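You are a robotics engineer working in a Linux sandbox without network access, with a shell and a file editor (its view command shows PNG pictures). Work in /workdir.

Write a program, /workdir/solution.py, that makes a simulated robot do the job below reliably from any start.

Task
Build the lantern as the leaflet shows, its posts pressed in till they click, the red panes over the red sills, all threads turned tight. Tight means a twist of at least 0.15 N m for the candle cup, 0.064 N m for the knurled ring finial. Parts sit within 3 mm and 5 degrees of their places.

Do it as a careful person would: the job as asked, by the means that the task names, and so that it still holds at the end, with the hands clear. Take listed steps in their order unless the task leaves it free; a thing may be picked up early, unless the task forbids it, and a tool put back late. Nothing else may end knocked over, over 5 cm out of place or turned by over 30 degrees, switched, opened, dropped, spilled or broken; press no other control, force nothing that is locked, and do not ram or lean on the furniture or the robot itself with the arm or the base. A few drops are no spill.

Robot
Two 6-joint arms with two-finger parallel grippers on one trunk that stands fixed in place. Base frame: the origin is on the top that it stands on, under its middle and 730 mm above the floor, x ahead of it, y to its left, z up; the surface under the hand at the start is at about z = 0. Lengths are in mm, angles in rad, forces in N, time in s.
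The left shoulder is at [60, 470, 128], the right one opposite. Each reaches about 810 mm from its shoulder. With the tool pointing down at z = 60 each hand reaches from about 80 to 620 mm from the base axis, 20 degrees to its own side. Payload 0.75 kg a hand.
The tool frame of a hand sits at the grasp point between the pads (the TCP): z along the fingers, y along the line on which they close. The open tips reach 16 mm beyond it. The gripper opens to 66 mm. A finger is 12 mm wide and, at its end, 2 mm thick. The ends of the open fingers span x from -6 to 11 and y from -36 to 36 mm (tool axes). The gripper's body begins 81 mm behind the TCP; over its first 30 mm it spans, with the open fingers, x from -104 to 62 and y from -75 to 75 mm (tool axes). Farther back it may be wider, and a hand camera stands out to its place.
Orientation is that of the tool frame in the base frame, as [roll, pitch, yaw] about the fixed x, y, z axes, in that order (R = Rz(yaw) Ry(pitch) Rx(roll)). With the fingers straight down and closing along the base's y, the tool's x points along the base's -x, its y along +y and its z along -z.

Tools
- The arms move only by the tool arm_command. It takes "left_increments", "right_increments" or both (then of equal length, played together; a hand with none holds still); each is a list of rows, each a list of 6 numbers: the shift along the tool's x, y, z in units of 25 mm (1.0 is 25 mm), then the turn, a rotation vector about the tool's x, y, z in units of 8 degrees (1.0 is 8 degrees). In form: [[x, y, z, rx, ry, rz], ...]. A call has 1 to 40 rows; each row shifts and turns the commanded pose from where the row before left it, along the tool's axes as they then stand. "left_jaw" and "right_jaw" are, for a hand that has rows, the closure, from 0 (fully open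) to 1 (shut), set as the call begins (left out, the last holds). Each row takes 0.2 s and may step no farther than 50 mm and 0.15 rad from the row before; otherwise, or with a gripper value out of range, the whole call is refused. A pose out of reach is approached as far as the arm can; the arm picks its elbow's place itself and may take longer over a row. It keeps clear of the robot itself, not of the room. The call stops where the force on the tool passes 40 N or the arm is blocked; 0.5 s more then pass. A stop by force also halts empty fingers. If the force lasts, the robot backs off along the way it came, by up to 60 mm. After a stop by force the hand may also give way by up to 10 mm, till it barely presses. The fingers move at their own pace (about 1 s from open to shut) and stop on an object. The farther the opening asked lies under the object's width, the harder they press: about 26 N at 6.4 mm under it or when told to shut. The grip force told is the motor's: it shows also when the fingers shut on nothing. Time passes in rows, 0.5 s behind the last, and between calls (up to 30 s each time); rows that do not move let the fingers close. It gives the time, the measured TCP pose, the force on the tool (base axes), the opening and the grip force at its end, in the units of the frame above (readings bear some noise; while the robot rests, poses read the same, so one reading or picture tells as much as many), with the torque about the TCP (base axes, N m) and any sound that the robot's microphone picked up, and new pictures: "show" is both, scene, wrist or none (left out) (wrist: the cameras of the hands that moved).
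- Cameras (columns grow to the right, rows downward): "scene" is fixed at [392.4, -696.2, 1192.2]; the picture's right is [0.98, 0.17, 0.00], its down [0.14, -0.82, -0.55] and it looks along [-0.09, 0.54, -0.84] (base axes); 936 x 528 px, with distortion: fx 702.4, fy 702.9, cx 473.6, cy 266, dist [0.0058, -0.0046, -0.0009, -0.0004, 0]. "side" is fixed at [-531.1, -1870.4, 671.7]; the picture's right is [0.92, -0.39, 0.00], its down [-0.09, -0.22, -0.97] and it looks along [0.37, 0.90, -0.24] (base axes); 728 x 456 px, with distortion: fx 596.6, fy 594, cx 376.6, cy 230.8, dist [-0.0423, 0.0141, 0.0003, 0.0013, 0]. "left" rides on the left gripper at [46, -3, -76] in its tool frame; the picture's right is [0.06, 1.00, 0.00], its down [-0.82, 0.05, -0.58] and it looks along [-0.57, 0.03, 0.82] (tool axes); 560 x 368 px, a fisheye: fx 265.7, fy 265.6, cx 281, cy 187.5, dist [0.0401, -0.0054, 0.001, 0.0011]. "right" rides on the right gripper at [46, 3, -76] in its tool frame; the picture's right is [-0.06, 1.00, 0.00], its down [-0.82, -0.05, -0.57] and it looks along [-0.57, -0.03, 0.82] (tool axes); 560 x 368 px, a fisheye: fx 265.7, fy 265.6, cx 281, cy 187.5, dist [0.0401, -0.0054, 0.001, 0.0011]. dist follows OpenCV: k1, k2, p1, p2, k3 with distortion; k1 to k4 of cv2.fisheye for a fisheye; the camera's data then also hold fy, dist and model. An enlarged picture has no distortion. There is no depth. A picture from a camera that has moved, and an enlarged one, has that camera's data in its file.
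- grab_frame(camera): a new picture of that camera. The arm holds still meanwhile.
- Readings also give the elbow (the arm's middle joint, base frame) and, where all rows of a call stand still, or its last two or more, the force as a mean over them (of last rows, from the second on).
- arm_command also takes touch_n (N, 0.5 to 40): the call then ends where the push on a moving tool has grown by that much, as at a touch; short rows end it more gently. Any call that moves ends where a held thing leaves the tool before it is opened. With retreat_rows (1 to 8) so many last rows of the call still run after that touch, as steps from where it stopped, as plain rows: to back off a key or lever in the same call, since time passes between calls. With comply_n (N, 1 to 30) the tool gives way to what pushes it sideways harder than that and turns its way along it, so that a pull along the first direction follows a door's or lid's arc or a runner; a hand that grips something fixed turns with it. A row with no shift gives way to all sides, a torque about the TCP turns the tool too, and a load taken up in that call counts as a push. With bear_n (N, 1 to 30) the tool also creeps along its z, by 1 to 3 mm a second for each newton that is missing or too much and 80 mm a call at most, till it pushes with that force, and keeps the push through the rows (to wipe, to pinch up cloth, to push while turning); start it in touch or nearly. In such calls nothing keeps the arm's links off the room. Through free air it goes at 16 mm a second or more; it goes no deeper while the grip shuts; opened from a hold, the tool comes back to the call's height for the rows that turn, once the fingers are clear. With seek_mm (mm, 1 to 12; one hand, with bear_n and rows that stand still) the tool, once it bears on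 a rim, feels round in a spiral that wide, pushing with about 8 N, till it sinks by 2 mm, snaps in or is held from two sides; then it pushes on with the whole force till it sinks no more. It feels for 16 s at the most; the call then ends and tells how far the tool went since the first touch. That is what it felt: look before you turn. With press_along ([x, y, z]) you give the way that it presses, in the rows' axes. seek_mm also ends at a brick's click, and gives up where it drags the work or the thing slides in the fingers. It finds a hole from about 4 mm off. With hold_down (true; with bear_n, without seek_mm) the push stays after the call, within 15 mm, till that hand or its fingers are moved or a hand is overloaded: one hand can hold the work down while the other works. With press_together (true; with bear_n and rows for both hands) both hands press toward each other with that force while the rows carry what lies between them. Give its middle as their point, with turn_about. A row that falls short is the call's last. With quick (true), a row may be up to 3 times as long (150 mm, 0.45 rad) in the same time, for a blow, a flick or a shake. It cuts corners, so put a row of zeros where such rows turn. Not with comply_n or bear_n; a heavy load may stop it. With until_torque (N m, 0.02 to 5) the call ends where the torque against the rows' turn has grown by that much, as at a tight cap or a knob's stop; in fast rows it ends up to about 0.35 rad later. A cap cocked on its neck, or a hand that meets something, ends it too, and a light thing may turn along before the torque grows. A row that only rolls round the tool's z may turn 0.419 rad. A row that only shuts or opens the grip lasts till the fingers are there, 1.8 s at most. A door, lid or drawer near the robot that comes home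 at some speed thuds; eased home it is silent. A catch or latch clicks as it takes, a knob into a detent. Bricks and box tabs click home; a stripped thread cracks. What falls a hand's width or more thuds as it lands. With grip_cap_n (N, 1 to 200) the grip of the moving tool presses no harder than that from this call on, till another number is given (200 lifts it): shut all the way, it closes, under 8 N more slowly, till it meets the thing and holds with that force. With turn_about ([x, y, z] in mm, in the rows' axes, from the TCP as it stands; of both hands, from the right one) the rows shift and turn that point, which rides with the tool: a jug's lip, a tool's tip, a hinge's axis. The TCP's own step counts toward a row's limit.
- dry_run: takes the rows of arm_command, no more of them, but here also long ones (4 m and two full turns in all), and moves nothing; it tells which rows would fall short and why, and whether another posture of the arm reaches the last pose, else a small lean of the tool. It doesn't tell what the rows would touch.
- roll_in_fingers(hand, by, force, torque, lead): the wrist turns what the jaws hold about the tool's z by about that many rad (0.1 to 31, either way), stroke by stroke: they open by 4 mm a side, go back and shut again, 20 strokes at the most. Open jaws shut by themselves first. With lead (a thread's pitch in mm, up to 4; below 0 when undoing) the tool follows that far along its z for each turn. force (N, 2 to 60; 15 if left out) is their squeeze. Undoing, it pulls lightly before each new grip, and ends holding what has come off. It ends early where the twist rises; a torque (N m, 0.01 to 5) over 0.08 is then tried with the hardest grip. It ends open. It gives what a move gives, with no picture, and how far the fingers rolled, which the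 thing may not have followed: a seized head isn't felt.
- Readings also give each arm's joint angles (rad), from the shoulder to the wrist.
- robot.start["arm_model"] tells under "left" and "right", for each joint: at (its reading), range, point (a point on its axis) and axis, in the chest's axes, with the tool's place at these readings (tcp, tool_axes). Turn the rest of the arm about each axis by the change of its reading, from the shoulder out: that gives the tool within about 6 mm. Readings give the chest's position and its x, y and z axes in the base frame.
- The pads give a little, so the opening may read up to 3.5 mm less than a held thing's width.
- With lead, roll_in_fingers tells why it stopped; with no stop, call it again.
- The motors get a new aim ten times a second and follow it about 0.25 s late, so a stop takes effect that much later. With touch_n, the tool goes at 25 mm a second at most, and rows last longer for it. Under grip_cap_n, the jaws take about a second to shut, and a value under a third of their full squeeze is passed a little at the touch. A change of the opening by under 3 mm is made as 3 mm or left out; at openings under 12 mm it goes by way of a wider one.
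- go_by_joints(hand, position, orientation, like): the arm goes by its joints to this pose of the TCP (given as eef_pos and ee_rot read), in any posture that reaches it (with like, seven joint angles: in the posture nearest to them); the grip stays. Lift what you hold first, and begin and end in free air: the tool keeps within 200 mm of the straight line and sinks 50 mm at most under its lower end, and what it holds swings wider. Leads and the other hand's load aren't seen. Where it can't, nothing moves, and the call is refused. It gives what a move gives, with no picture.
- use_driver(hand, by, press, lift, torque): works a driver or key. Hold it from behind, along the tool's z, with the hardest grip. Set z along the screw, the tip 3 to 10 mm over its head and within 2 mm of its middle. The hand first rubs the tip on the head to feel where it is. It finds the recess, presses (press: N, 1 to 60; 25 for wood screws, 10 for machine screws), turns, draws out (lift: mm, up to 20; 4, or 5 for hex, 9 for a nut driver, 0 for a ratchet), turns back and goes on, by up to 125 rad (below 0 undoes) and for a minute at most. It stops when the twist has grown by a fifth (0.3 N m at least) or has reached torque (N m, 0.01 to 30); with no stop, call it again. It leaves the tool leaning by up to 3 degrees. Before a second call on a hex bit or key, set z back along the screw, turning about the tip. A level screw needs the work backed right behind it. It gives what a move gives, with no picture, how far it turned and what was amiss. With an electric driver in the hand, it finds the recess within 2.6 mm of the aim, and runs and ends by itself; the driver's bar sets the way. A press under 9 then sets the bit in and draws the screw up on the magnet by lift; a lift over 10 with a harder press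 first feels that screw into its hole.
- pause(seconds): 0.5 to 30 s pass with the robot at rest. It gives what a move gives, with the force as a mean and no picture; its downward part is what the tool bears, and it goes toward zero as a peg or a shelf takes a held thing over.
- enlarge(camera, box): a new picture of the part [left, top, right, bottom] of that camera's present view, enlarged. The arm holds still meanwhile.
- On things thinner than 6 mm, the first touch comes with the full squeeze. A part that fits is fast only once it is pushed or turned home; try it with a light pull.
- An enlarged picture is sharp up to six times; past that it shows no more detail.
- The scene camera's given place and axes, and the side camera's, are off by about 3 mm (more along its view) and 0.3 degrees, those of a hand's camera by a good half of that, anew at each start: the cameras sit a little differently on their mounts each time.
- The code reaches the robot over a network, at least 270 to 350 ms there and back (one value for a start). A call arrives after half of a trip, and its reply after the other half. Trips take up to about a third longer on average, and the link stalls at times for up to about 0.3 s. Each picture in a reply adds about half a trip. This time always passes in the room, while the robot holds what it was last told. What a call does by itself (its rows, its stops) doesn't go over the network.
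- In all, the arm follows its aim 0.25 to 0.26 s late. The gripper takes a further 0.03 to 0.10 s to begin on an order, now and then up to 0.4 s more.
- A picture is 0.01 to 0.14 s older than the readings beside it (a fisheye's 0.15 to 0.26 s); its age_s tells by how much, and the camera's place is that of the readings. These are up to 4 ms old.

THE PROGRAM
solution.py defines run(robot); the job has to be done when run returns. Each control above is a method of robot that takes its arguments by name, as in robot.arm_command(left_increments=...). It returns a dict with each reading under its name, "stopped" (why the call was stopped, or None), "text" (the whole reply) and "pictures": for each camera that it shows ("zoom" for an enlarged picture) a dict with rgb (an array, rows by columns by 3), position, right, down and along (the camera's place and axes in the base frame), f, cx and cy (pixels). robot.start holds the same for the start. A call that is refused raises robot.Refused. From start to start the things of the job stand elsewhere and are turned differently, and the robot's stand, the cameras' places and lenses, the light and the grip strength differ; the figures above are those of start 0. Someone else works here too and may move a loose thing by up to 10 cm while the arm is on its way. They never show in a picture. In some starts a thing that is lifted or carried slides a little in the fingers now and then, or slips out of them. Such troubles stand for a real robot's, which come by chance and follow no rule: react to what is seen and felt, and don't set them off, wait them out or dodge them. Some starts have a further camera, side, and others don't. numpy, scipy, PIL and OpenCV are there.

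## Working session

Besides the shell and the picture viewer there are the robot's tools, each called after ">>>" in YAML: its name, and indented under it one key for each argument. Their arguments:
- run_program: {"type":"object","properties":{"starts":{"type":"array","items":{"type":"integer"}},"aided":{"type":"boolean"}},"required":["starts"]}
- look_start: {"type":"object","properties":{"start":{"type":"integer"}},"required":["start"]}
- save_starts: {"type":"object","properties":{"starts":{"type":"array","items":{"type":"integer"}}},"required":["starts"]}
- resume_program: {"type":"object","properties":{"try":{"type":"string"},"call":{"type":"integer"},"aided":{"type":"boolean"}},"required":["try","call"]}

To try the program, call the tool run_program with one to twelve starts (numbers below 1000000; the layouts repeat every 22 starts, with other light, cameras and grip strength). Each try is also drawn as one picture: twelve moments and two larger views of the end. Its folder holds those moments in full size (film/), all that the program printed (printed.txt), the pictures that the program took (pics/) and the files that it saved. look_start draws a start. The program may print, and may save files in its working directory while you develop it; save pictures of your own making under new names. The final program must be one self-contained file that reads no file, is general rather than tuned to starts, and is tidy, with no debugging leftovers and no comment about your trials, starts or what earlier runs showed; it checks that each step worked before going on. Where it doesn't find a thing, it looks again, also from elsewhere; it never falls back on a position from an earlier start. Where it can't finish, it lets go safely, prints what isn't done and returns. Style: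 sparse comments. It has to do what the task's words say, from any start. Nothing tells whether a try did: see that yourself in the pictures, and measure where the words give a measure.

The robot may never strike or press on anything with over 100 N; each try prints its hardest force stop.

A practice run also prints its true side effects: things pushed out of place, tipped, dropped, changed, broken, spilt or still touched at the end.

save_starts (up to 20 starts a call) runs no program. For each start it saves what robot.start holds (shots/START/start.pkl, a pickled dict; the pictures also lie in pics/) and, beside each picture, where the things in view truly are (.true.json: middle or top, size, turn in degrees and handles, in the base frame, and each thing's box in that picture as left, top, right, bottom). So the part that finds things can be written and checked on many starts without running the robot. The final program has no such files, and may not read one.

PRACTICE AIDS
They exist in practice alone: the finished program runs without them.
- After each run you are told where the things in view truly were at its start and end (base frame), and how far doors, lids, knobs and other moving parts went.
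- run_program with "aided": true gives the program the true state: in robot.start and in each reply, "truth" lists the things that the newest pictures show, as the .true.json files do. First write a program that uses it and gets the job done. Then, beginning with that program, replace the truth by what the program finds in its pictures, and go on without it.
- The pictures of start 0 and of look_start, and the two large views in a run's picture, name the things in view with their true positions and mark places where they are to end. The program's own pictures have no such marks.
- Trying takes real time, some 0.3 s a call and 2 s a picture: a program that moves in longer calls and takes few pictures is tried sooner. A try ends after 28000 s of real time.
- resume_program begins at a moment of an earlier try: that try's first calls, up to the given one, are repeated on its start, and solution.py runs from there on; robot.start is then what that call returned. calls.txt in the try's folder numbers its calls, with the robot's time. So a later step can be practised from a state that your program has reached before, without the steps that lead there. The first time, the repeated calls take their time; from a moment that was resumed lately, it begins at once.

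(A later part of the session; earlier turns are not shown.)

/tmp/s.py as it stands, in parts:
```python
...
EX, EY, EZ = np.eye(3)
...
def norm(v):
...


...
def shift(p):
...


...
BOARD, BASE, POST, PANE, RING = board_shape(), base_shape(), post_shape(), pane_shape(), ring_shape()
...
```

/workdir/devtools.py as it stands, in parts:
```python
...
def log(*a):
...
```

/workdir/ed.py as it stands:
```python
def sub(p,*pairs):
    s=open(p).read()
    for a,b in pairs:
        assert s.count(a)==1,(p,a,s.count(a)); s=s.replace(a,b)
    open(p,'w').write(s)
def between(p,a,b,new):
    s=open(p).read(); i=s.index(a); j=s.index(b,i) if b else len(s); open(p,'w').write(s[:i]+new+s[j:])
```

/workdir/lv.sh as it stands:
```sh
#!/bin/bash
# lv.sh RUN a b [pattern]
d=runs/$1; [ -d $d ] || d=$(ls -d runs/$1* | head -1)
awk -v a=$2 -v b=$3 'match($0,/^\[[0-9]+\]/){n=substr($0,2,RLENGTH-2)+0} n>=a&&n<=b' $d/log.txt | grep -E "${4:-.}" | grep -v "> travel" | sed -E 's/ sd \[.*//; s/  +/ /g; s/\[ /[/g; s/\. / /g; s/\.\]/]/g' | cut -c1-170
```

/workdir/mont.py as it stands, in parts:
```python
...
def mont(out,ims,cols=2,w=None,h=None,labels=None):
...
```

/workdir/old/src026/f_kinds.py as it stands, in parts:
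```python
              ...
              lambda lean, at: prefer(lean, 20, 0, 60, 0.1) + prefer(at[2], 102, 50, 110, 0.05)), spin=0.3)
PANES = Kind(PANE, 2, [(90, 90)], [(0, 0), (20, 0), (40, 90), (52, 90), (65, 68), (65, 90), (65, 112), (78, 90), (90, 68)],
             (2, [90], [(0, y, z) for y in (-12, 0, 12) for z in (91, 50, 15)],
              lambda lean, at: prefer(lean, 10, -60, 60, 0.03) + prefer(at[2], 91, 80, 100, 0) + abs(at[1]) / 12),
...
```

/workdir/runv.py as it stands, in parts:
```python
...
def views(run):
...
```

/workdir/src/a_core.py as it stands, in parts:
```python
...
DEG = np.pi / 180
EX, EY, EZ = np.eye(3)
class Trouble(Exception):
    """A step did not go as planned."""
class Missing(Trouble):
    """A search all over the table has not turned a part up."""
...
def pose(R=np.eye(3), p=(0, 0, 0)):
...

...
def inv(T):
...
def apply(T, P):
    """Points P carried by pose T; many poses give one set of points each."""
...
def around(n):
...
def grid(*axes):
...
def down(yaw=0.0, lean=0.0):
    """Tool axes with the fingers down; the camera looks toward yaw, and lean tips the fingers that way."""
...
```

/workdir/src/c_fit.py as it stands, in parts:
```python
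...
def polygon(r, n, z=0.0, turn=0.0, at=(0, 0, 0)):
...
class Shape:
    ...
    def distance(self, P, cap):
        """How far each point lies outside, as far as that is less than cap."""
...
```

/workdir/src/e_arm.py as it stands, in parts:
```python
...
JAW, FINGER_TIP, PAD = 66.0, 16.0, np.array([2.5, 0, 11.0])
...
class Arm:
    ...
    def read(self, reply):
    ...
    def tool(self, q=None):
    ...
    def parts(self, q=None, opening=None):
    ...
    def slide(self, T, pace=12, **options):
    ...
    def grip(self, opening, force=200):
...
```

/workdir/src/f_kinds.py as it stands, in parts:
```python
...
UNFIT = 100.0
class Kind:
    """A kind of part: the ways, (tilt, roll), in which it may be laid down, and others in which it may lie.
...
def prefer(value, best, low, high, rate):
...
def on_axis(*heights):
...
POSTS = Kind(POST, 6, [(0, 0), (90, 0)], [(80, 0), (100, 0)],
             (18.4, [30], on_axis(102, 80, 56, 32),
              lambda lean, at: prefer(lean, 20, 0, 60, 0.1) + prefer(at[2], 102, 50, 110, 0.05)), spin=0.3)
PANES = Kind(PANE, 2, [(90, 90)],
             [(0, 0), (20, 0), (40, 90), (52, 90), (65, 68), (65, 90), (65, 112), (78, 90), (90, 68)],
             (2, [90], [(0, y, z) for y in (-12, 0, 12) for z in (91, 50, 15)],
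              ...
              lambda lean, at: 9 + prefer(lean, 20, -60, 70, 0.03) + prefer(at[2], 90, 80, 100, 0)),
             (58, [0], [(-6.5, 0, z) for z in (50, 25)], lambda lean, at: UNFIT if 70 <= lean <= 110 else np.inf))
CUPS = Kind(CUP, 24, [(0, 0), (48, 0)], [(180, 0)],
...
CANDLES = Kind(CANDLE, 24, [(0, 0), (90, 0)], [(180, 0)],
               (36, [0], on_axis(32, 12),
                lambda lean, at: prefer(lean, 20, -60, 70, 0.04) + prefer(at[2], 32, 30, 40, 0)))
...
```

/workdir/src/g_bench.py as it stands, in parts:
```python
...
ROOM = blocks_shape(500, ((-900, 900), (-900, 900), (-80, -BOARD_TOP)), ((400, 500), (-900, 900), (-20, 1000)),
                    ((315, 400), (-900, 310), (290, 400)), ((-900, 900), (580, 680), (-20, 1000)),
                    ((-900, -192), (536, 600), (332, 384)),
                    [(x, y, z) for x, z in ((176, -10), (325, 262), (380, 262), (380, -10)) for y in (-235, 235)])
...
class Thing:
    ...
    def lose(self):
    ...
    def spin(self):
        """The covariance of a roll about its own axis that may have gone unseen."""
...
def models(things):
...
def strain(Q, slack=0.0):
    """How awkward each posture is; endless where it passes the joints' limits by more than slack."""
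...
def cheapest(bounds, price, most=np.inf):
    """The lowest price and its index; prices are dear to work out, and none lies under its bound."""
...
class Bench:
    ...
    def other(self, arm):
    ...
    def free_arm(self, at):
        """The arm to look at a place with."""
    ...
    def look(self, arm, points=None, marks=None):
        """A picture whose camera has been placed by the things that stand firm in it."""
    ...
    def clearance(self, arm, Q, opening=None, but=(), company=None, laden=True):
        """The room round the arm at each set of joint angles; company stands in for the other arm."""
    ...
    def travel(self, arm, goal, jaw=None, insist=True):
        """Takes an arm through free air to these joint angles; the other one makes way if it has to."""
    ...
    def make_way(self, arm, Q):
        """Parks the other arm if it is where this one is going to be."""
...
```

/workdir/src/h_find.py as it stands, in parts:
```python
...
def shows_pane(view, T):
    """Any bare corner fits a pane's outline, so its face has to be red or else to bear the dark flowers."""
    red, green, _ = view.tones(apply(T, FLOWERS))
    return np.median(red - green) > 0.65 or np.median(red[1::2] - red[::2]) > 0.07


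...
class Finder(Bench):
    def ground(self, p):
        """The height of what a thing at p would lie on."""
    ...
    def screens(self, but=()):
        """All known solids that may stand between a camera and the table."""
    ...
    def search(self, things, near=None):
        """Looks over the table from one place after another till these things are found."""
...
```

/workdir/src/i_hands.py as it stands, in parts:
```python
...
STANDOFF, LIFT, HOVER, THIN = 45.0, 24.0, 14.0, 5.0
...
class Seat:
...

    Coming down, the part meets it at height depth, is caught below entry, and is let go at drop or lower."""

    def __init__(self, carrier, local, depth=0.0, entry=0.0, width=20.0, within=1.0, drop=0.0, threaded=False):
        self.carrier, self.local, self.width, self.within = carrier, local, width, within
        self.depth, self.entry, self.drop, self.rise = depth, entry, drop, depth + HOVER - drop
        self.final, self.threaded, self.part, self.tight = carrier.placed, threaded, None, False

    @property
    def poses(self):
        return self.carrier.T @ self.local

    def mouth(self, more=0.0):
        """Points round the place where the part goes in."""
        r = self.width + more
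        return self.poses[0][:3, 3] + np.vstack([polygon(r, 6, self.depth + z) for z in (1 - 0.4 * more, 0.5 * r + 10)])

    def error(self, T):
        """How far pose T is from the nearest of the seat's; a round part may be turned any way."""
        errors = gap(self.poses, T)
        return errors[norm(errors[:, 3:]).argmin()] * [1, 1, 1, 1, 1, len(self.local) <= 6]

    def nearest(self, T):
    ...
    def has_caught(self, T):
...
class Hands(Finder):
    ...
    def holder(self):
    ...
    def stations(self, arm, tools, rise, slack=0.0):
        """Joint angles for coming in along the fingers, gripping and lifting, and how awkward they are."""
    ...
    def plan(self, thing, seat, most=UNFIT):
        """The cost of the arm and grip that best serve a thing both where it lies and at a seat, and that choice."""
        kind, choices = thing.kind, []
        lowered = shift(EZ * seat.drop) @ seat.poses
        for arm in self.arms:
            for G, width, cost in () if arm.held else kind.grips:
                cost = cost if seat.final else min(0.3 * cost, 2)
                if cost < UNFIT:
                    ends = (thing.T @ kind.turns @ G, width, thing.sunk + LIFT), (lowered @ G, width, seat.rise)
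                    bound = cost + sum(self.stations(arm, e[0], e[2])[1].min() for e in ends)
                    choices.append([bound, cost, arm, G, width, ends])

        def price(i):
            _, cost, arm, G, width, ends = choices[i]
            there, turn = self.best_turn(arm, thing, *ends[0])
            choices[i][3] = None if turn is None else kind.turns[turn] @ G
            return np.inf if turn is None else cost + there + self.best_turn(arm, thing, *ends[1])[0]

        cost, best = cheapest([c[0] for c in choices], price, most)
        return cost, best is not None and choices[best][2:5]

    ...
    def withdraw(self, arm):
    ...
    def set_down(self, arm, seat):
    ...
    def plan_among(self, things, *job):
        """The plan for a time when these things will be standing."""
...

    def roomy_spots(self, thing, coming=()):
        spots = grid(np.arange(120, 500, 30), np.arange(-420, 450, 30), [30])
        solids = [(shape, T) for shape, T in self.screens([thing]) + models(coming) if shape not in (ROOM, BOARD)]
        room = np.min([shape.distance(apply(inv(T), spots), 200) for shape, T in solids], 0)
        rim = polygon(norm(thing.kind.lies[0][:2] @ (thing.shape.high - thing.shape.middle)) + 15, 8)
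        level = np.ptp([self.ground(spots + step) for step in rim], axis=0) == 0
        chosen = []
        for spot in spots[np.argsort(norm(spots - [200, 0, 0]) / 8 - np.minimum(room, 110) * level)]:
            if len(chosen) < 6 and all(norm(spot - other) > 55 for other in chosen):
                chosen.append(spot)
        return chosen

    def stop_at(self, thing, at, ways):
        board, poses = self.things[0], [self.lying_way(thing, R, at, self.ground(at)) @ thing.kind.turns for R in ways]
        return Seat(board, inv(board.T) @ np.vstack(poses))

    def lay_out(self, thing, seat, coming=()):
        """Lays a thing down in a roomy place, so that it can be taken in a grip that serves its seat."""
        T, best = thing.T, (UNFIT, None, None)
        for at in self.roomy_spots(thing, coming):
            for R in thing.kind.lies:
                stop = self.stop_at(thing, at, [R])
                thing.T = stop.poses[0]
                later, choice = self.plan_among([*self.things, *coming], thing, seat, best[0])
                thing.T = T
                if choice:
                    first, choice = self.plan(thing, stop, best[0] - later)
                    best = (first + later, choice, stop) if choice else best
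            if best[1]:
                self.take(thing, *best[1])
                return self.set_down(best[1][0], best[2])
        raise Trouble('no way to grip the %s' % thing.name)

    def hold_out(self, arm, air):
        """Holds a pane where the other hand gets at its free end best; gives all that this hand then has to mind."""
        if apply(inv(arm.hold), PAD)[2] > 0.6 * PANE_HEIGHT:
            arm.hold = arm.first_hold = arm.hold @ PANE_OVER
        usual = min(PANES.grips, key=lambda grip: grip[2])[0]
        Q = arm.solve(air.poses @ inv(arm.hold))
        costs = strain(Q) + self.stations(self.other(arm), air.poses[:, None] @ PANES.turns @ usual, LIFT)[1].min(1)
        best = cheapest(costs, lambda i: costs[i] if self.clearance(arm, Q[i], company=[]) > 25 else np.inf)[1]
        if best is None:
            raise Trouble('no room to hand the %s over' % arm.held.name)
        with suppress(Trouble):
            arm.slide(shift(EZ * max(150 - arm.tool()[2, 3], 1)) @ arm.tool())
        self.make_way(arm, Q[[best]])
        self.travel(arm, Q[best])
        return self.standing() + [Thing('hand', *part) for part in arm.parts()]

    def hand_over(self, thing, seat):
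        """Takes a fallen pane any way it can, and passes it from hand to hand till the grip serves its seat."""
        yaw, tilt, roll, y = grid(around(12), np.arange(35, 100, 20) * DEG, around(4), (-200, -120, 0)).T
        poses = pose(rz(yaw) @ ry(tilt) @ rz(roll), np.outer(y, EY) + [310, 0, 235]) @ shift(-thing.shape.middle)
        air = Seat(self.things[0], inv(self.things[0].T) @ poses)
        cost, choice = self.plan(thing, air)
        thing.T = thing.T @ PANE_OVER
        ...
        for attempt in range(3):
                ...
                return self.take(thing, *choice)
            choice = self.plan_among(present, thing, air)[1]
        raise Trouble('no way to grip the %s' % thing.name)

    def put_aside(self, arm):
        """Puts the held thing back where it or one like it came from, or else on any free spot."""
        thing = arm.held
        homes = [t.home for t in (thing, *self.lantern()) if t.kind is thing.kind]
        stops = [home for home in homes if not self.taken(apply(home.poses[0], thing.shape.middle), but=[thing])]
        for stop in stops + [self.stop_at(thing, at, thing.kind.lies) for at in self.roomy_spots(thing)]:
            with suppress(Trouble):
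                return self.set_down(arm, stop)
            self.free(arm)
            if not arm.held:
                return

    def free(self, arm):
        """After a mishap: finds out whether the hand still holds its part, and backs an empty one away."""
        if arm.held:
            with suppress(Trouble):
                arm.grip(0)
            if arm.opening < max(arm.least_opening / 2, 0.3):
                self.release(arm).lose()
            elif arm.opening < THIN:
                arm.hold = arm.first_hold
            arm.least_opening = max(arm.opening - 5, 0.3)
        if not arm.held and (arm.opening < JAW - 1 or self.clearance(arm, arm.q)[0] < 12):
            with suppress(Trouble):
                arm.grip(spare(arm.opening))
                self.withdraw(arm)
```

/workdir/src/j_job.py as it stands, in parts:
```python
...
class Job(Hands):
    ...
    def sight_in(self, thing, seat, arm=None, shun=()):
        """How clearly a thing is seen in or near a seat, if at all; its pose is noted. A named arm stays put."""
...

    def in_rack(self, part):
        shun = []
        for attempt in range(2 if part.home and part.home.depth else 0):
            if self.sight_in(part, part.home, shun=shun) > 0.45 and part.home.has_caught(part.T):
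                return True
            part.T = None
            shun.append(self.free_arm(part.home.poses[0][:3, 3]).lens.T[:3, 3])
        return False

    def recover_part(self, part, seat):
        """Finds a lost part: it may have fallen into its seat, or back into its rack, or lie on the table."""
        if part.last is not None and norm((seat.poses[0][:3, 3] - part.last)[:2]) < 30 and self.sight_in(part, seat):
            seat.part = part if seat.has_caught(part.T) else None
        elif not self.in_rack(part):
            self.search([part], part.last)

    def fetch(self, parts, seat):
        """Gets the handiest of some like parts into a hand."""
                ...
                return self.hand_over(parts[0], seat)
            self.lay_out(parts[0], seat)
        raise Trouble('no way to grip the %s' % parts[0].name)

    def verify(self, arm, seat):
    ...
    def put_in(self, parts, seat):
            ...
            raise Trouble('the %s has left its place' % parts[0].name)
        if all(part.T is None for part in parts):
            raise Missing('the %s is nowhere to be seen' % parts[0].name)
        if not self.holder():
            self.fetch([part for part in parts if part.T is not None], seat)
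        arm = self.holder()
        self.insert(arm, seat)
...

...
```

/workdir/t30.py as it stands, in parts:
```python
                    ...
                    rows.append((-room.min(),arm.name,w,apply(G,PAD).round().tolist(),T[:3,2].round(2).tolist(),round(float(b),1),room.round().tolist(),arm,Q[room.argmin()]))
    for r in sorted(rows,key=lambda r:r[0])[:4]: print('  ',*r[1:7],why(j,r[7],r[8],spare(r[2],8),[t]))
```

```bash
cd /workdir && export OMP_NUM_THREADS=1 OPENBLAS_NUM_THREADS=1 && ./lv.sh 028_start2 138 165 "guesses|agreed|TRUTH|DROP|sight"; python - <<'E'
import re,glob,numpy as np,collections
D=collections.defaultdict(list)
for f in glob.glob('runs/02[67]*/log.txt'):
    for n,m in re.findall(r'=sight_in ([a-z ]+?) ([\d.]+)',open(f).read()): D[n].append(float(m))
for n,v in D.items(): print(n,len(v),np.percentile(v,[0,5,15,30,50,90]).round(2))
E
grep -n "def sound" -B3 -A12 src/c_fit.py; grep -n "sound\|merit" src/c_fit.py; python runv.py 028_start2 "range(140,160)" "cols=4,w=400"
```

```text
[140] TRUTH [('red g', [659.0, 533.0, 1.0], 0.0, 90), ('brass', [265.0, -11.0, 39.0], 151.0, 90), ('red g', [657.0, 531.0, 3.0], 1.0, 90), ('brass', [650.0, -949.0, -729.
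[140] > sight_in pane 
[142] =sight_in pane 0.0 False
[142] > sight_in pane 
[143] =sight_in pane 0.0 False
[145] guesses pane 
[147] guesses pane 
[149] guesses pane 
[151] guesses pane 
[153] guesses pane 
[155] guesses pane 
[157] guesses pane 
[159] guesses pane 
[161] guesses pane 
[163] guesses pane 
[165] guesses pane 0.30/0.62[406, 132, 41]
candle cup 26 [0.73 0.74 0.75 0.76 0.77 0.85]
candle 24 [0.51 0.52 0.55 0.58 0.68 0.78]
post 145 [0.69 0.73 0.76 0.79 0.81 0.86]
red pane 73 [0.33 0.4  0.43 0.49 0.52 0.63]
brass pane 71 [0.33 0.4  0.47 0.52 0.56 0.66]
crown ring 24 [0.73 0.74 0.77 0.82 0.88 0.91]
dome 24 [0.6  0.65 0.65 0.67 0.69 0.74]
finial 28 [0.   0.46 0.61 0.64 0.67 0.75]
218:        self.merit = (self.score + 2 * self.proof) / 3
219:        self.sound = self.count > 15 and self.score + max(self.proof, 0.3) > things[0][0].pass_mark
```

View /workdir/v/a.png

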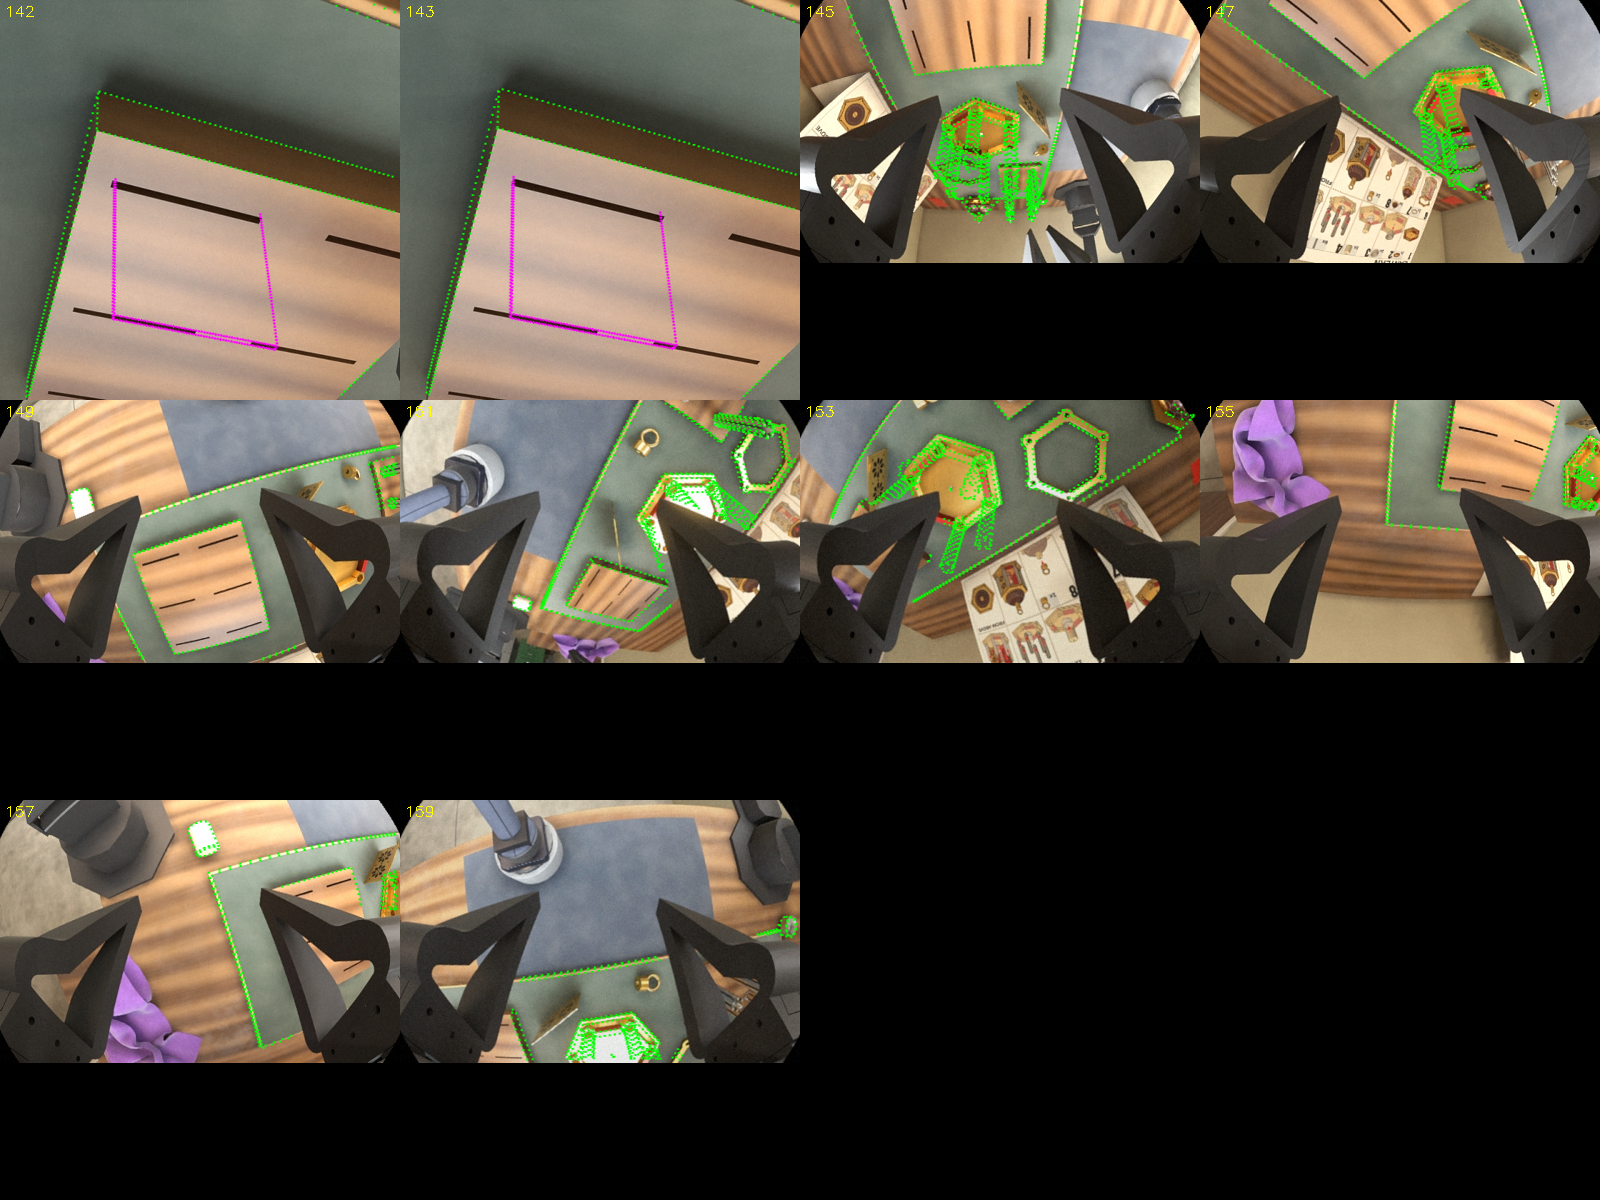

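```bash
cd /workdir && export OMP_NUM_THREADS=1 OPENBLAS_NUM_THREADS=1 && cp -r src old/src028 && python - <<'E'
from ed import sub
sub('src/f_kinds.py',
("[(0, 0), (20, 0), (40, 90), (52, 90), (65, 68), (65, 90), (65, 112), (78, 90), (90, 68)],",
 "[(0, 0), (20, 0), (40, 90), (52, 90), (65, 68), (65, 90), (65, 112), (78, 90), (90, 68), (90, 35), (90, 0)],"),
("(-6.5, 0, z) for z in (50, 25)","(-8, 0, z) for z in (50, 25)"),
("""              lambda lean, at: prefer(lean, 20, 0, 60, 0.1) + prefer(at[2], 102, 50, 110, 0.05)), spin=0.3)""",
 """              lambda lean, at: prefer(lean, 20, 0, 60, 0.1) + prefer(at[2], 102, 50, 110, 0.05)),
             (19, [10, 50], on_axis(80, 56), lambda lean, at: UNFIT if 60 <= lean <= 120 else np.inf), spin=0.3)"""))
sub('src/i_hands.py',
("""            arm.slide(shift(EZ * max(150 - arm.tool()[2, 3], 1)) @ arm.tool())
""","""            arm.slide(shift(EZ * max(150 - arm.tool()[2, 3], 1)) @ arm.tool())
        arm.grip(0)
"""))
sub('src/j_job.py',
("""        if part.last is not None and norm((seat.poses[0][:3, 3] - part.last)[:2]) < 30 and self.sight_in(part, seat):
            seat.part = part if seat.has_caught(part.T) else None
        elif not self.in_rack(part):
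            self.search([part], part.last)
""","""        near = part.last is not None and norm((seat.poses[0][:3, 3] - part.last)[:2]) < 30
        if near and self.turns_up(part, seat, 0.37):
            seat.part = part if seat.has_caught(part.T) else None
        elif not (part.home and part.home.depth and self.turns_up(part, part.home, 0.45)):
            self.search([part], part.last)
"""),
("""    def in_rack(self, part):
        shun = []
        for attempt in range(2 if part.home and part.home.depth else 0):
            if self.sight_in(part, part.home, shun=shun) > 0.45 and part.home.has_caught(part.T):
                return True
            part.T = None
            shun.append(self.free_arm(part.home.poses[0][:3, 3]).lens.T[:3, 3])
        return False
""","""    def turns_up(self, part, seat, clarity):
        shun = []
        for attempt in range(2):
            if self.sight_in(part, seat, shun=shun) > clarity and (seat.final or seat.has_caught(part.T)):
                return True
            part.T = None
            shun.append(self.free_arm(seat.poses[0][:3, 3]).lens.T[:3, 3])
        return False
"""))
E
awk 'length>120{print FILENAME": "FNR}' src/*.py; (timeout 550 python t29.py "CASES[1:5]" > o1.txt 2>&1 &); timeout 550 python t29.py "CASES[5:]"; cat o1.txt
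```

```text
src/f_kinds.py: 45
15 [272. 137.  19.] [-0.12 -0.99 -0.01] [ 0.85 -0.11  0.52]
  OK ['', 'l90', '@[180.   0.   0.   1.]', 'l20'] 5s
17 [265. 127.  20.] [ 0.   -1.    0.03] [ 0.95 -0.01 -0.31]
   no way to grip the post [''] 48s
19 [258. 139.  20.] [-0.15 -0.99  0.05] [ 0.92 -0.16 -0.36]
  OK ['', 'r70', '@[150. -60.   0.   1.]', 'l20'] 5s
4 [ 345. -117.   27.] [ 0.93 -0.35  0.12] [0.03 0.4  0.91]
   no way to grip the pane [''] 3s
6 [107.  16.   1.] [ 0.97 -0.25 -0.  ] [ 0. -0.  1.]
  OK ['', 'l80e', 'r50', 'l10'] 9s
11 [108.  36.   0.] [ 1.  -0.1  0. ] [-0. -0.  1.]
  OK ['', 'l80e', 'r50'] 5s
8 [287. -67.  22.] [ 0.89  0.45 -0.01] [-0.17  0.36  0.92]
  OK ['', 'l90e', 'r10', 'l10'] 8s
```

```bash
cd /workdir && export OMP_NUM_THREADS=1 OPENBLAS_NUM_THREADS=1 && sed -i 's/\[:4\]: print/[:8]: print/' t30.py && timeout 550 python t30.py "CASES[6:7]"
```

```text
17 [265. 127.  20.] [ 0.   -1.    0.03] [ 0.95 -0.01 -0.31]
   left 19 [0.0, 0.0, 56.0] [0.03, -0.2, -0.98] 0.2 [18.0, 10.0, 3.0, 7.0, 10.0] [(3.1, 'f2', 'board'), (3.9, 'f1', 'board')]
   left 19 [0.0, 0.0, 80.0] [0.03, -0.37, -0.93] 0.3 [17.0, 10.0, 3.0, 7.0, 9.0] [(3.0, 'f2', 'board'), (3.8, 'f1', 'board')]
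   left 19 [0.0, 0.0, 80.0] [0.03, -0.52, -0.85] 1.3 [22.0, 13.0, 2.0, 7.0, 9.0] [(2.4, 'f2', 'board'), (3.2, 'f1', 'board')]
   left 19 [0.0, 0.0, 56.0] [0.03, -0.37, -0.93] 0.4 [22.0, 17.0, 2.0, 10.0, 12.0] [(2.3, 'f2', 'board'), (3.1, 'f1', 'board')]
   left 19 [0.0, 0.0, 56.0] [0.03, -0.52, -0.85] 1.4 [33.0, 21.0, 2.0, 14.0, 20.0] [(1.8, 'f2', 'board'), (2.6, 'f1', 'board')]
   left 19 [0.0, 0.0, 80.0] [0.37, -0.02, -0.93] 0.1 [31.0, 14.0, 0.0, 7.0, 13.0] [(0.4, 'f2', 'board'), (6.5, 'f1', 'base')]
   left 19 [0.0, 0.0, 80.0] [0.36, 0.15, -0.92] 0.1 [27.0, 15.0, -0.0, 8.0, 13.0] [(-0.2, 'f2', 'board'), (6.2, 'f1', 'base')]
   left 19 [0.0, 0.0, 56.0] [0.37, -0.02, -0.93] 0.1 [31.0, 21.0, -0.0, 12.0, 21.0] [(-0.2, 'f2', 'board'), (9.7, 'f1', 'board')]
```

```bash
cd /workdir && export OMP_NUM_THREADS=1 OPENBLAS_NUM_THREADS=1 && python - <<'E'
from ed import sub
sub('src/f_kinds.py',
("""prefer(at[2], 102, 50, 110, 0.05)),
             (19, [10, 50], on_axis(80, 56), lambda lean, at: UNFIT if 60 <= lean <= 120 else np.inf), spin=0.3)""","prefer(at[2], 102, 50, 110, 0.05)), spin=0.3)"),
("""PANES = Kind(PANE, 2, [(90, 90)],
             [(0, 0), (20, 0), (40, 90), (52, 90), (65, 68), (65, 90), (65, 112), (78, 90), (90, 68), (90, 35), (90, 0)],""",
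"""PANES = Kind(PANE, 2, [(90, 90)], [(0, 0), (20, 0), (40, 90), (52, 90), (65, 68), (65, 90), (65, 112), (78, 90),
                                   (90, 0), (90, 35), (90, 68)],"""))
sub('src/g_bench.py',
('''    @property
    def centre(self):''','''    @property
    def turns(self):
        """The turns about its axis that are all the same to a grip; a lying post is as good as round."""
        return CANDLES.turns if self.kind is POSTS and self.spin.any() else self.kind.turns

    @property
    def centre(self):'''))
sub('src/i_hands.py',
("ends = (thing.T @ kind.turns @ G,","ends = (thing.T @ thing.turns @ G,"),("else kind.turns[turn] @ G","else thing.turns[turn] @ G"),
("""        kind, choices = thing.kind, []
        lowered = shift(EZ * seat.drop) @ seat.poses
""","""        lowered, choices = shift(EZ * seat.drop) @ seat.poses, []
"""),("if arm.held else kind.grips:","if arm.held else thing.kind.grips:"),
("self.ground(at)) @ thing.kind.turns for R in ways]","self.ground(at)) @ thing.turns for R in ways]"))
E
awk 'length>120{print FILENAME": "FNR}' src/*.py; timeout 550 python t29.py "CASES[5:]"; python - <<'E'
import re,glob
for k in (1,2,3,4,6,7,8,11,0,15,17,19):
    t=open('runs/028_start%d/log.txt'%k).read()
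    print(k,[ (a,b) for a,b in re.findall(r'=agreed (?:pane|post) ([\d.]+) \[(.*?)\]',t)].__repr__().replace("'",'').replace('. ',' ').replace('  ',' '))
E
```

```text
15 [272. 137.  19.] [-0.12 -0.99 -0.01] [ 0.85 -0.11  0.52]
  OK ['', 'l90', '@[180.  -0.  -0.   1.]', 'l20'] 12s
17 [265. 127.  20.] [ 0.   -1.    0.03] [ 0.95 -0.01 -0.31]
  OK ['', 'r80', '@[150. -60.   0.   1.]', 'l20'] 14s
19 [258. 139.  20.] [-0.15 -0.99  0.05] [ 0.92 -0.16 -0.36]
  OK ['', 'l80', '@[150. -60.   0.   1.]', 'l20'] 12s
1 [(0.65, 395 -183  61.), (0.85, 385 -184  32.), (0.80, 383 -174  32.), (0.92, 314 -138  31.)]
2 [(0.81, 215 -217  20.)]
3 [(0.86, 198 -298  21.)]
4 [(0.76, 269 -249  33.), (0.65, 209 -135  22.), (0.76, 217 -140  25.), (0.83, 344 -117  29.)]
6 [(0.91, 283 -166  32.), (0.85, 375 -231  31.), (0.91, 107 17 -1.)]
7 [(0.39, 370 -154  41.), (0.83, 614 440  1.), (0.70, 183 -57 10.), (0.80, 263 -33 14.), (0.74, 249 -27 11.), (0.87, 385 -128  33.), (0.75, 381 -151  34.), (0.66, 240  4 12.), (0.79, 211 -160  18.), (0.72, 246 -44 13.), (0.65, 320 -60 26.), (0.70, 402 -157  31.)]
8 [(0.87, 412 -126  31.), (0.81, 624 584 -0.), (0.75, 240 -62 11.), (0.84, 350 -33 24.), (0.89, 161 -31  1.), (0.84, 370 -25 25.), (0.85, 287 -67 22.)]
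11 [(0.80, 341 -162  59.), (0.91, 331 -162  32.), (0.90, 108 36  0.)]
0 [(0.87, 285 321 85.), (0.83, 313 298 86.), (0.89, 309 273 86.), (0.88, 249 350 86.), (0.35, 176 374 27.), (0.44, 237 280 86.), (0.59, 235 289 86.), (0.87, 222 357 86.), (0.78, 242 292 86.), (0.88, 333 231 74.), (0.88, 289 340 86.), (0.89, 235 374 86.), (0.87, 301 391 85.), (0.84, 280 250 85.)]
15 [(0.86, 312 286 86.), (0.77, 272 139 19.)]
17 [(0.73, 288 341 31.), (0.63, 329 175 28.), (0.79, 121 -33 10.), (0.60, 265 127 19.)]
19 [(0.79, 342 344 85.), (0.71, 257 141 18.), (0.64, 422 238 26.), (0.85, 304 204 85.), (0.71, 258 141 19.)]
```

```bash
cd /workdir && export OMP_NUM_THREADS=1 OPENBLAS_NUM_THREADS=1 && ./lv.sh 028_start8 120 175 "guesses|agreed|TRUTH|DROP|=sight"; ./lv.sh 028_start7 20 100 "guesses|agreed|TRUTH|DROP|=sight"
```

```text
[127] DROP pane [320 -54 174]
[133] TRUTH [('red g', [617.0, 575.0, 1.0], 0.0, 90), ('brass', [610.0, 445.0, 6.0], -172.0, 90), ('red g', [624.0, 581.0, 3.0], -2.0, 90), ('brass', [110.0, 10.0, -701.0
[135] =sight_in pane 0.0 False
[136] =sight_in pane 0.0 False
[138] guesses pane 
[140] guesses pane 
[142] guesses pane 
[144] guesses pane 0.14/0.55[344, -31, 42]
[146] guesses pane 
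[148] guesses pane 
[150] guesses pane 0.02/0.63[349, -7, 42]
[152] guesses pane 
[154] guesses pane 
[156] guesses pane 
[158] guesses pane 
[160] guesses pane 
[162] guesses pane 0.52/0.87[613, 578, 8] 0.51/0.86[609, 577, 12]
[163] guesses pane 0.70/0.81[625, 585, 1] 0.58/0.79[614, 578, 3]
[166] guesses pane 0.84/0.95[624, 584, 0] 0.84/0.93[624, 584, 0]
[166] =agreed pane 0.81 [624 584 -0]
[70] DROP pane [430 -160 124]
[76] TRUTH [('red g', [706.0, 498.0, 1.0], -77.0, 90), ('brass', [618.0, 440.0, 1.0], 164.0, 90), ('red g', [347.0, -146.0, 60.0], -93.0, 4), ('brass', [585.0, -938.0, -7
[78] =sight_in pane 0.0 False
[79] =sight_in pane 0.0 False
[81] guesses pane 
[83] guesses pane 
[85] guesses pane 0.62/0.85[370, -154, 40] 0.30/0.53[368, -151, 62]
[86] guesses pane 0.57/0.76[370, -151, 37] 0.47/0.57[378, -142, 51]
[89] guesses pane 0.10/0.61[375, -158, 28]
[89] =agreed pane 0.39 [370 -154 41]
[91] guesses pane 
[93] guesses pane 0.26/0.94[401, -162, 31] 0.22/0.92[401, -162, 31]
[95] guesses pane 
[97] guesses pane 
[99] guesses pane 
```

```bash
cd /workdir && export OMP_NUM_THREADS=1 OPENBLAS_NUM_THREADS=1 && grep -h "^\[133\] TRUTH" runs/028_start8/log.txt;  grep -h "^\[76\] TRUTH" runs/028_start7/log.txt; python - <<'E'
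from runv import *
ims=[];lab=[]
for run,ns in (('028_start8',(138,140,142,144)),('028_start7',(81,83,85,86,89,93,95,97))):
    V=views(run)
    for n in ns: ims.append(V[n].rgb[...,::-1].copy()); lab.append(n)
mont('v/a.png',ims,4,400,labels=lab)
E
```

```text
[133] TRUTH [('red g', [617.0, 575.0, 1.0], 0.0, 90), ('brass', [610.0, 445.0, 6.0], -172.0, 90), ('red g', [624.0, 581.0, 3.0], -2.0, 90), ('brass', [110.0, 10.0, -701.0], -3.0, 90), ('red g', [344.0, -9.0, 55.0], 66.0, 112), ('brass', [109.0, -122.0, -729.0], -178.0, 90)]
[76] TRUTH [('red g', [706.0, 498.0, 1.0], -77.0, 90), ('brass', [618.0, 440.0, 1.0], 164.0, 90), ('red g', [347.0, -146.0, 60.0], -93.0, 4), ('brass', [585.0, -938.0, -729.0], -56.0, 90), ('red g', [403.0, -160.0, 31.0], -90.0, 90), ('brass', [19.0, -113.0, -729.0], 105.0, 90)]
```

View /workdir/v/a.png

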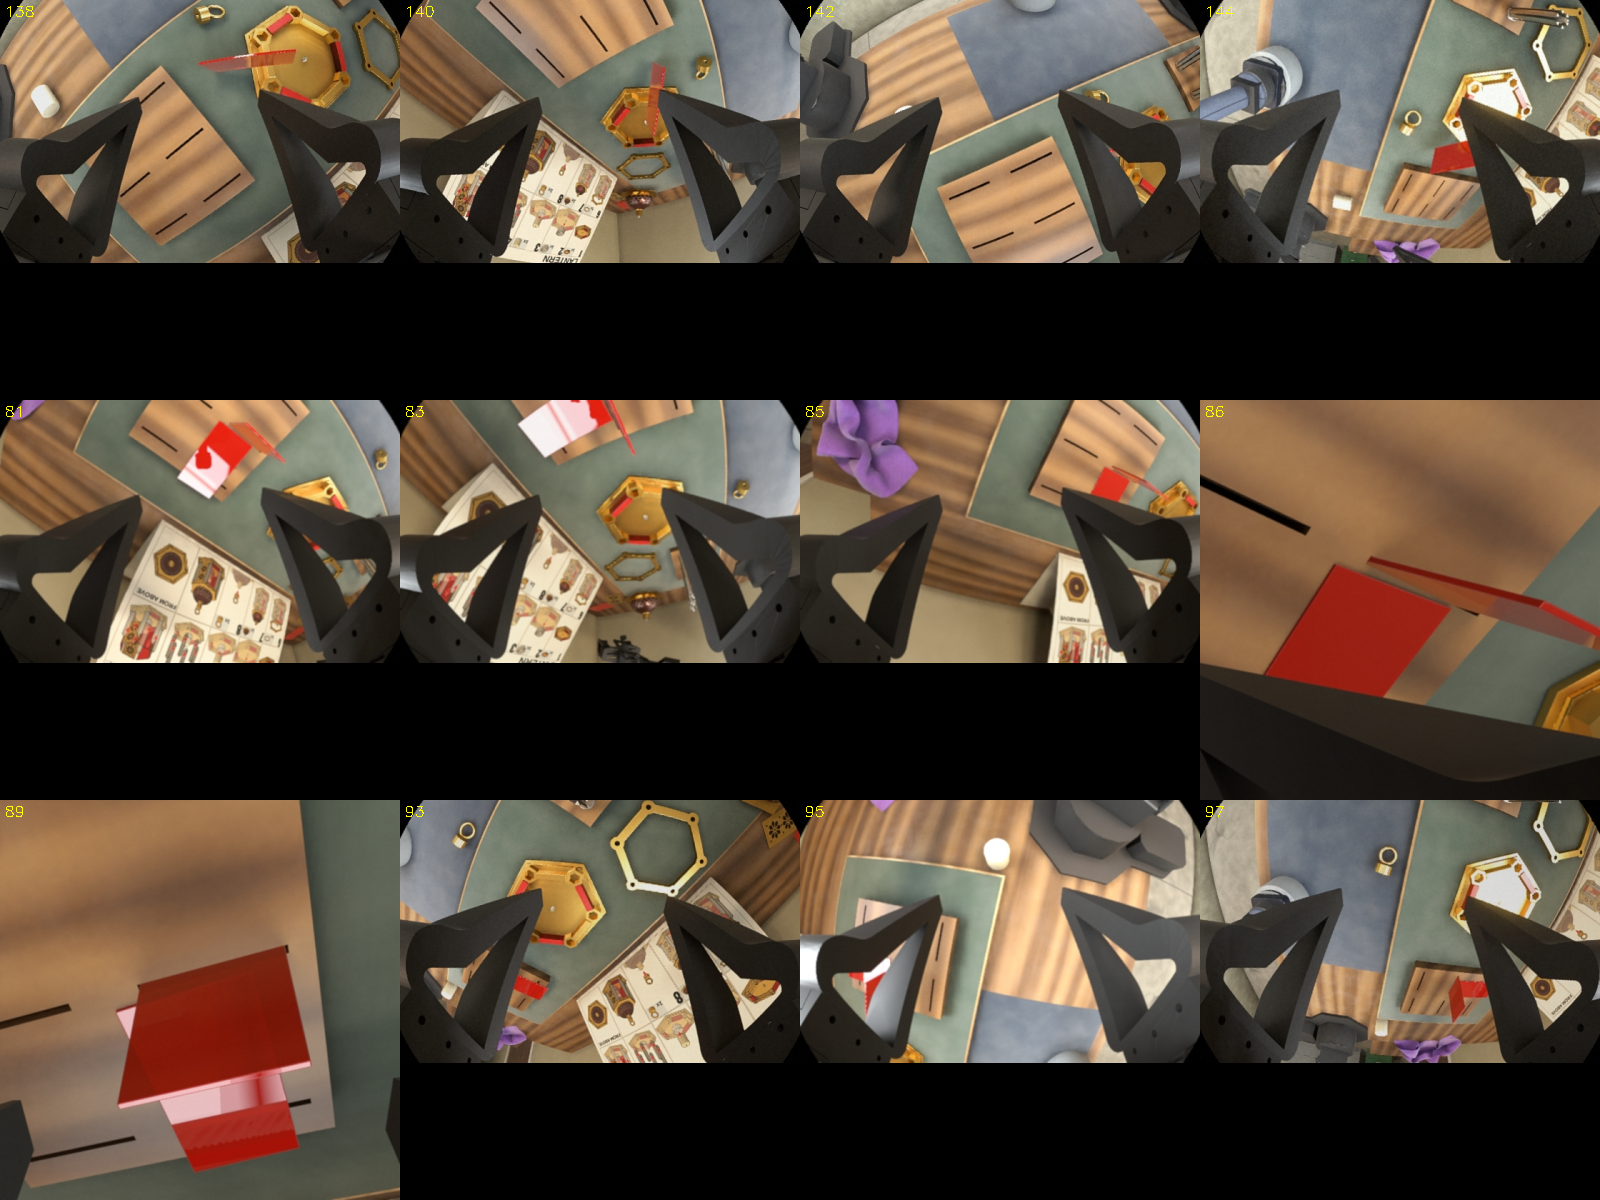

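```bash
cd /workdir && export OMP_NUM_THREADS=1 OPENBLAS_NUM_THREADS=1 && python - <<'E'
from ed import sub
sub('src/h_find.py',("np.median(red - green) > 0.65","np.percentile(red - green, 70) > 0.65"))
sub('src/f_kinds.py',("(90, 0), (90, 35), (90, 68)],","(70, 0), (90, 0), (90, 35), (90, 68)],"))
sub('src/i_hands.py',
("""                return self.set_down(best[1][0], best[2])
        raise Trouble('no way to grip the %s' % thing.name)
""","""                return self.set_down(best[1][0], best[2])
        raise NoGrip('no way to grip the %s' % thing.name)
"""),
("""            choice = self.plan_among(present, thing, air)[1]
        raise Trouble('no way to grip the %s' % thing.name)
""",'''            choice = self.plan_among(present, thing, air)[1]
        raise NoGrip('no way to grip the %s' % thing.name)

    def drag_clear(self, thing):
        """Sets the shut fingertips on a fallen thing that cannot be gripped, and draws it toward free room."""
        ways = polygon(70, 16)
        P = apply(thing.T, thing.shape.points) + np.multiply.outer((0.3, 0.6, 1), ways)[:, :, None]
        room = self.room_at(P.reshape(-1, 3), thing).reshape(P.shape[:3]).min(2)
        rise = (self.ground(P) - P[..., 2]).max((0, 2))
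        way = ways[np.argmax(room.min(0) + room[-1] - 3 * np.maximum(rise - 2, 0))] - EZ * 6
        yaw, lean = grid(around(24), np.arange(0, 46, 15) * DEG).T
        top = thing.centre + EZ * (thing.shape.high - thing.shape.middle).min()
        tools = pose(down(yaw, lean), top) @ shift(-PAD[0] * EX - FINGER_TIP * EZ)
        for arm in (self.free_arm(top), self.other(self.free_arm(top))):
            Q = self.stations(arm, np.stack([tools, shift(way * [1, 1, 0]) @ tools], 1), LIFT)[0]
            best = cheapest(strain(Q).max((1, 2)), lambda i: self.drag_price(arm, Q[i], thing))[1]
            if best is not None:
                self.make_way(arm, Q[best, :, 2])
                self.travel(arm, Q[best, 0, 0], jaw=0)
                self.look(arm)
                thing.lose()
                for step in (EZ * 0, EZ * way, way):
                    arm.slide(shift(step) @ tools[best], pace=5, free=False)
                return self.withdraw(arm)

    def drag_price(self, arm, Q, thing):
        room = self.clearance(arm, Q[:, [0, 1, 3]], 0, [thing], []).min()
        return strain(Q).max() + 30 / room if room > 8 else np.inf
'''),
("""    def roomy_spots(self, thing, coming=()):
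        spots = grid(np.arange(120, 500, 30), np.arange(-420, 450, 30), [30])
        solids = [(shape, T) for shape, T in self.screens([thing]) + models(coming) if shape not in (ROOM, BOARD)]
        room = np.min([shape.distance(apply(inv(T), spots), 200) for shape, T in solids], 0)
""","""    def room_at(self, spots, thing, coming=()):
        solids = [(shape, T) for shape, T in self.screens([thing]) + models(coming) if shape not in (ROOM, BOARD)]
        return np.min([shape.distance(apply(inv(T), spots), 200) for shape, T in solids], 0)

    def roomy_spots(self, thing, coming=()):
        spots = grid(np.arange(120, 500, 30), np.arange(-420, 450, 30), [30])
        room = self.room_at(spots, thing, coming)
"""))
sub('src/j_job.py',
("""            self.lay_out(parts[0], seat)
        raise Trouble('no way to grip the %s' % parts[0].name)
""","""            self.lay_out(parts[0], seat)
        raise NoGrip('no way to grip the %s' % parts[0].name)
"""),
("""        if all(part.T is None for part in parts):
            raise Missing('the %s is nowhere to be seen' % parts[0].name)
        if not self.holder():
            self.fetch([part for part in parts if part.T is not None], seat)
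""","""        found = [part for part in parts if part.T is not None]
        if not found:
            raise Missing('the %s is nowhere to be seen' % parts[0].name)
        try:
            if not self.holder():
                self.fetch(found, seat)
        except NoGrip:
            if not (self.holder() or found[0].sunk):
                self.drag_clear(found[0])
            raise
"""))
E
grep -n "class Missing" -B6 -A4 src/a_core.py; grep -n "def distance" -A22 src/c_fit.py; grep -n "def done" -A25 src/c_fit.py
```

```text
17-
18-
19-class Trouble(Exception):
20-    """A step did not go as planned."""
21-
22-
23:class Missing(Trouble):
24-    """A search all over the table has not turned a part up."""
25-
26-
27-# ---------------------------------------------------------------- geometry
68:    def distance(self, P, cap):
69-        """How far each point lies outside, as far as that is less than cap."""
70-        d = np.maximum(self.low - P, P - self.high).max(1)
71-        near = d < cap
72-        heights = P[near].astype(np.float32) @ self.planes[:, :3].T + self.planes[:, 3]
73-        d[near] = np.maximum(np.maximum.reduceat(heights, self.starts, 1).min(1), d[near])
74-        return d
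75-
76-    def segments(self, eye):
77-        r0, z0, s0, r1, z1, s1, weight, x, y = self.walls.T
78-        ex, ey, at = eye[0] - x, eye[1] - y, np.c_[x, y, 0 * x]
79-        away = np.maximum(np.hypot(ex, ey), 1e-6)
80-        c0, c1 = (r0 + s0 * (eye[2] - z0)) / away, (r1 + s1 * (eye[2] - z1)) / away
81-        weight = weight * (np.maximum(np.abs(c0), np.abs(c1)) < 0.98)
82-        A, B = self.tubes[:, :3], self.tubes[:, 3:6]
83-        aside = unit(np.cross(B - A, eye - (A + B) / 2)) * self.tubes[:, 7:]
84-        out = [self.lines]
85-        for side in (-1, 1):
86-            a0, a1 = (np.arctan2(ey, ex) + side * np.arccos(np.clip(c, -1, 1)) for c in (c0, c1))
87-            out.append(np.c_[polar(r0, a0, z0) + at, polar(r1, a1, z1) + at, weight])
88-            out.append(np.c_[A + side * aside, B + side * aside, self.tubes[:, 6]])
89-        return np.vstack(out)
90-
52:    def done(self, spacing=8):
53-        self.lines, self.walls = np.reshape(self.lines, (-1, 7)), np.reshape(self.walls, (-1, 9))
54-        self.tubes = np.reshape(self.tubes, (-1, 8))
55-        planes = [h.equations[np.unique(h.equations.round(3) + 0.0, axis=0, return_index=True)[1]] for h in self.solids]
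56-        self.planes = np.vstack(planes).astype(np.float32)
57-        self.starts = np.cumsum([0] + [len(p) for p in planes[:-1]])
58-        self.corners = np.vstack([h.points[h.vertices] for h in self.solids])
59-        self.low, self.high = self.corners.min(0), self.corners.max(0)
60-        self.middle, self.size = (self.low + self.high) / 2, norm(self.high - self.low)
61-        P = np.vstack([np.linspace(a, np.linspace(b, c, int(2 * norm(c - b) / spacing) + 2),
62-                                   int(2 * max(norm(b - a), norm(c - a)) / spacing) + 2).reshape(-1, 3)
63-                       for h in self.solids for a, b, c in h.points[h.simplices]])
64-        P = P[np.argsort(-norm(P - self.middle))]
65-        self.points = P[np.unique(np.round(P / spacing), axis=0, return_index=True)[1]]
66-        return self
67-
68-    def distance(self, P, cap):
69-        """How far each point lies outside, as far as that is less than cap."""
70-        d = np.maximum(self.low - P, P - self.high).max(1)
71-        near = d < cap
72-        heights = P[near].astype(np.float32) @ self.planes[:, :3].T + self.planes[:, 3]
73-        d[near] = np.maximum(np.maximum.reduceat(heights, self.starts, 1).min(1), d[near])
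74-        return d
75-
76-    def segments(self, eye):
77-        r0, z0, s0, r1, z1, s1, weight, x, y = self.walls.T
```

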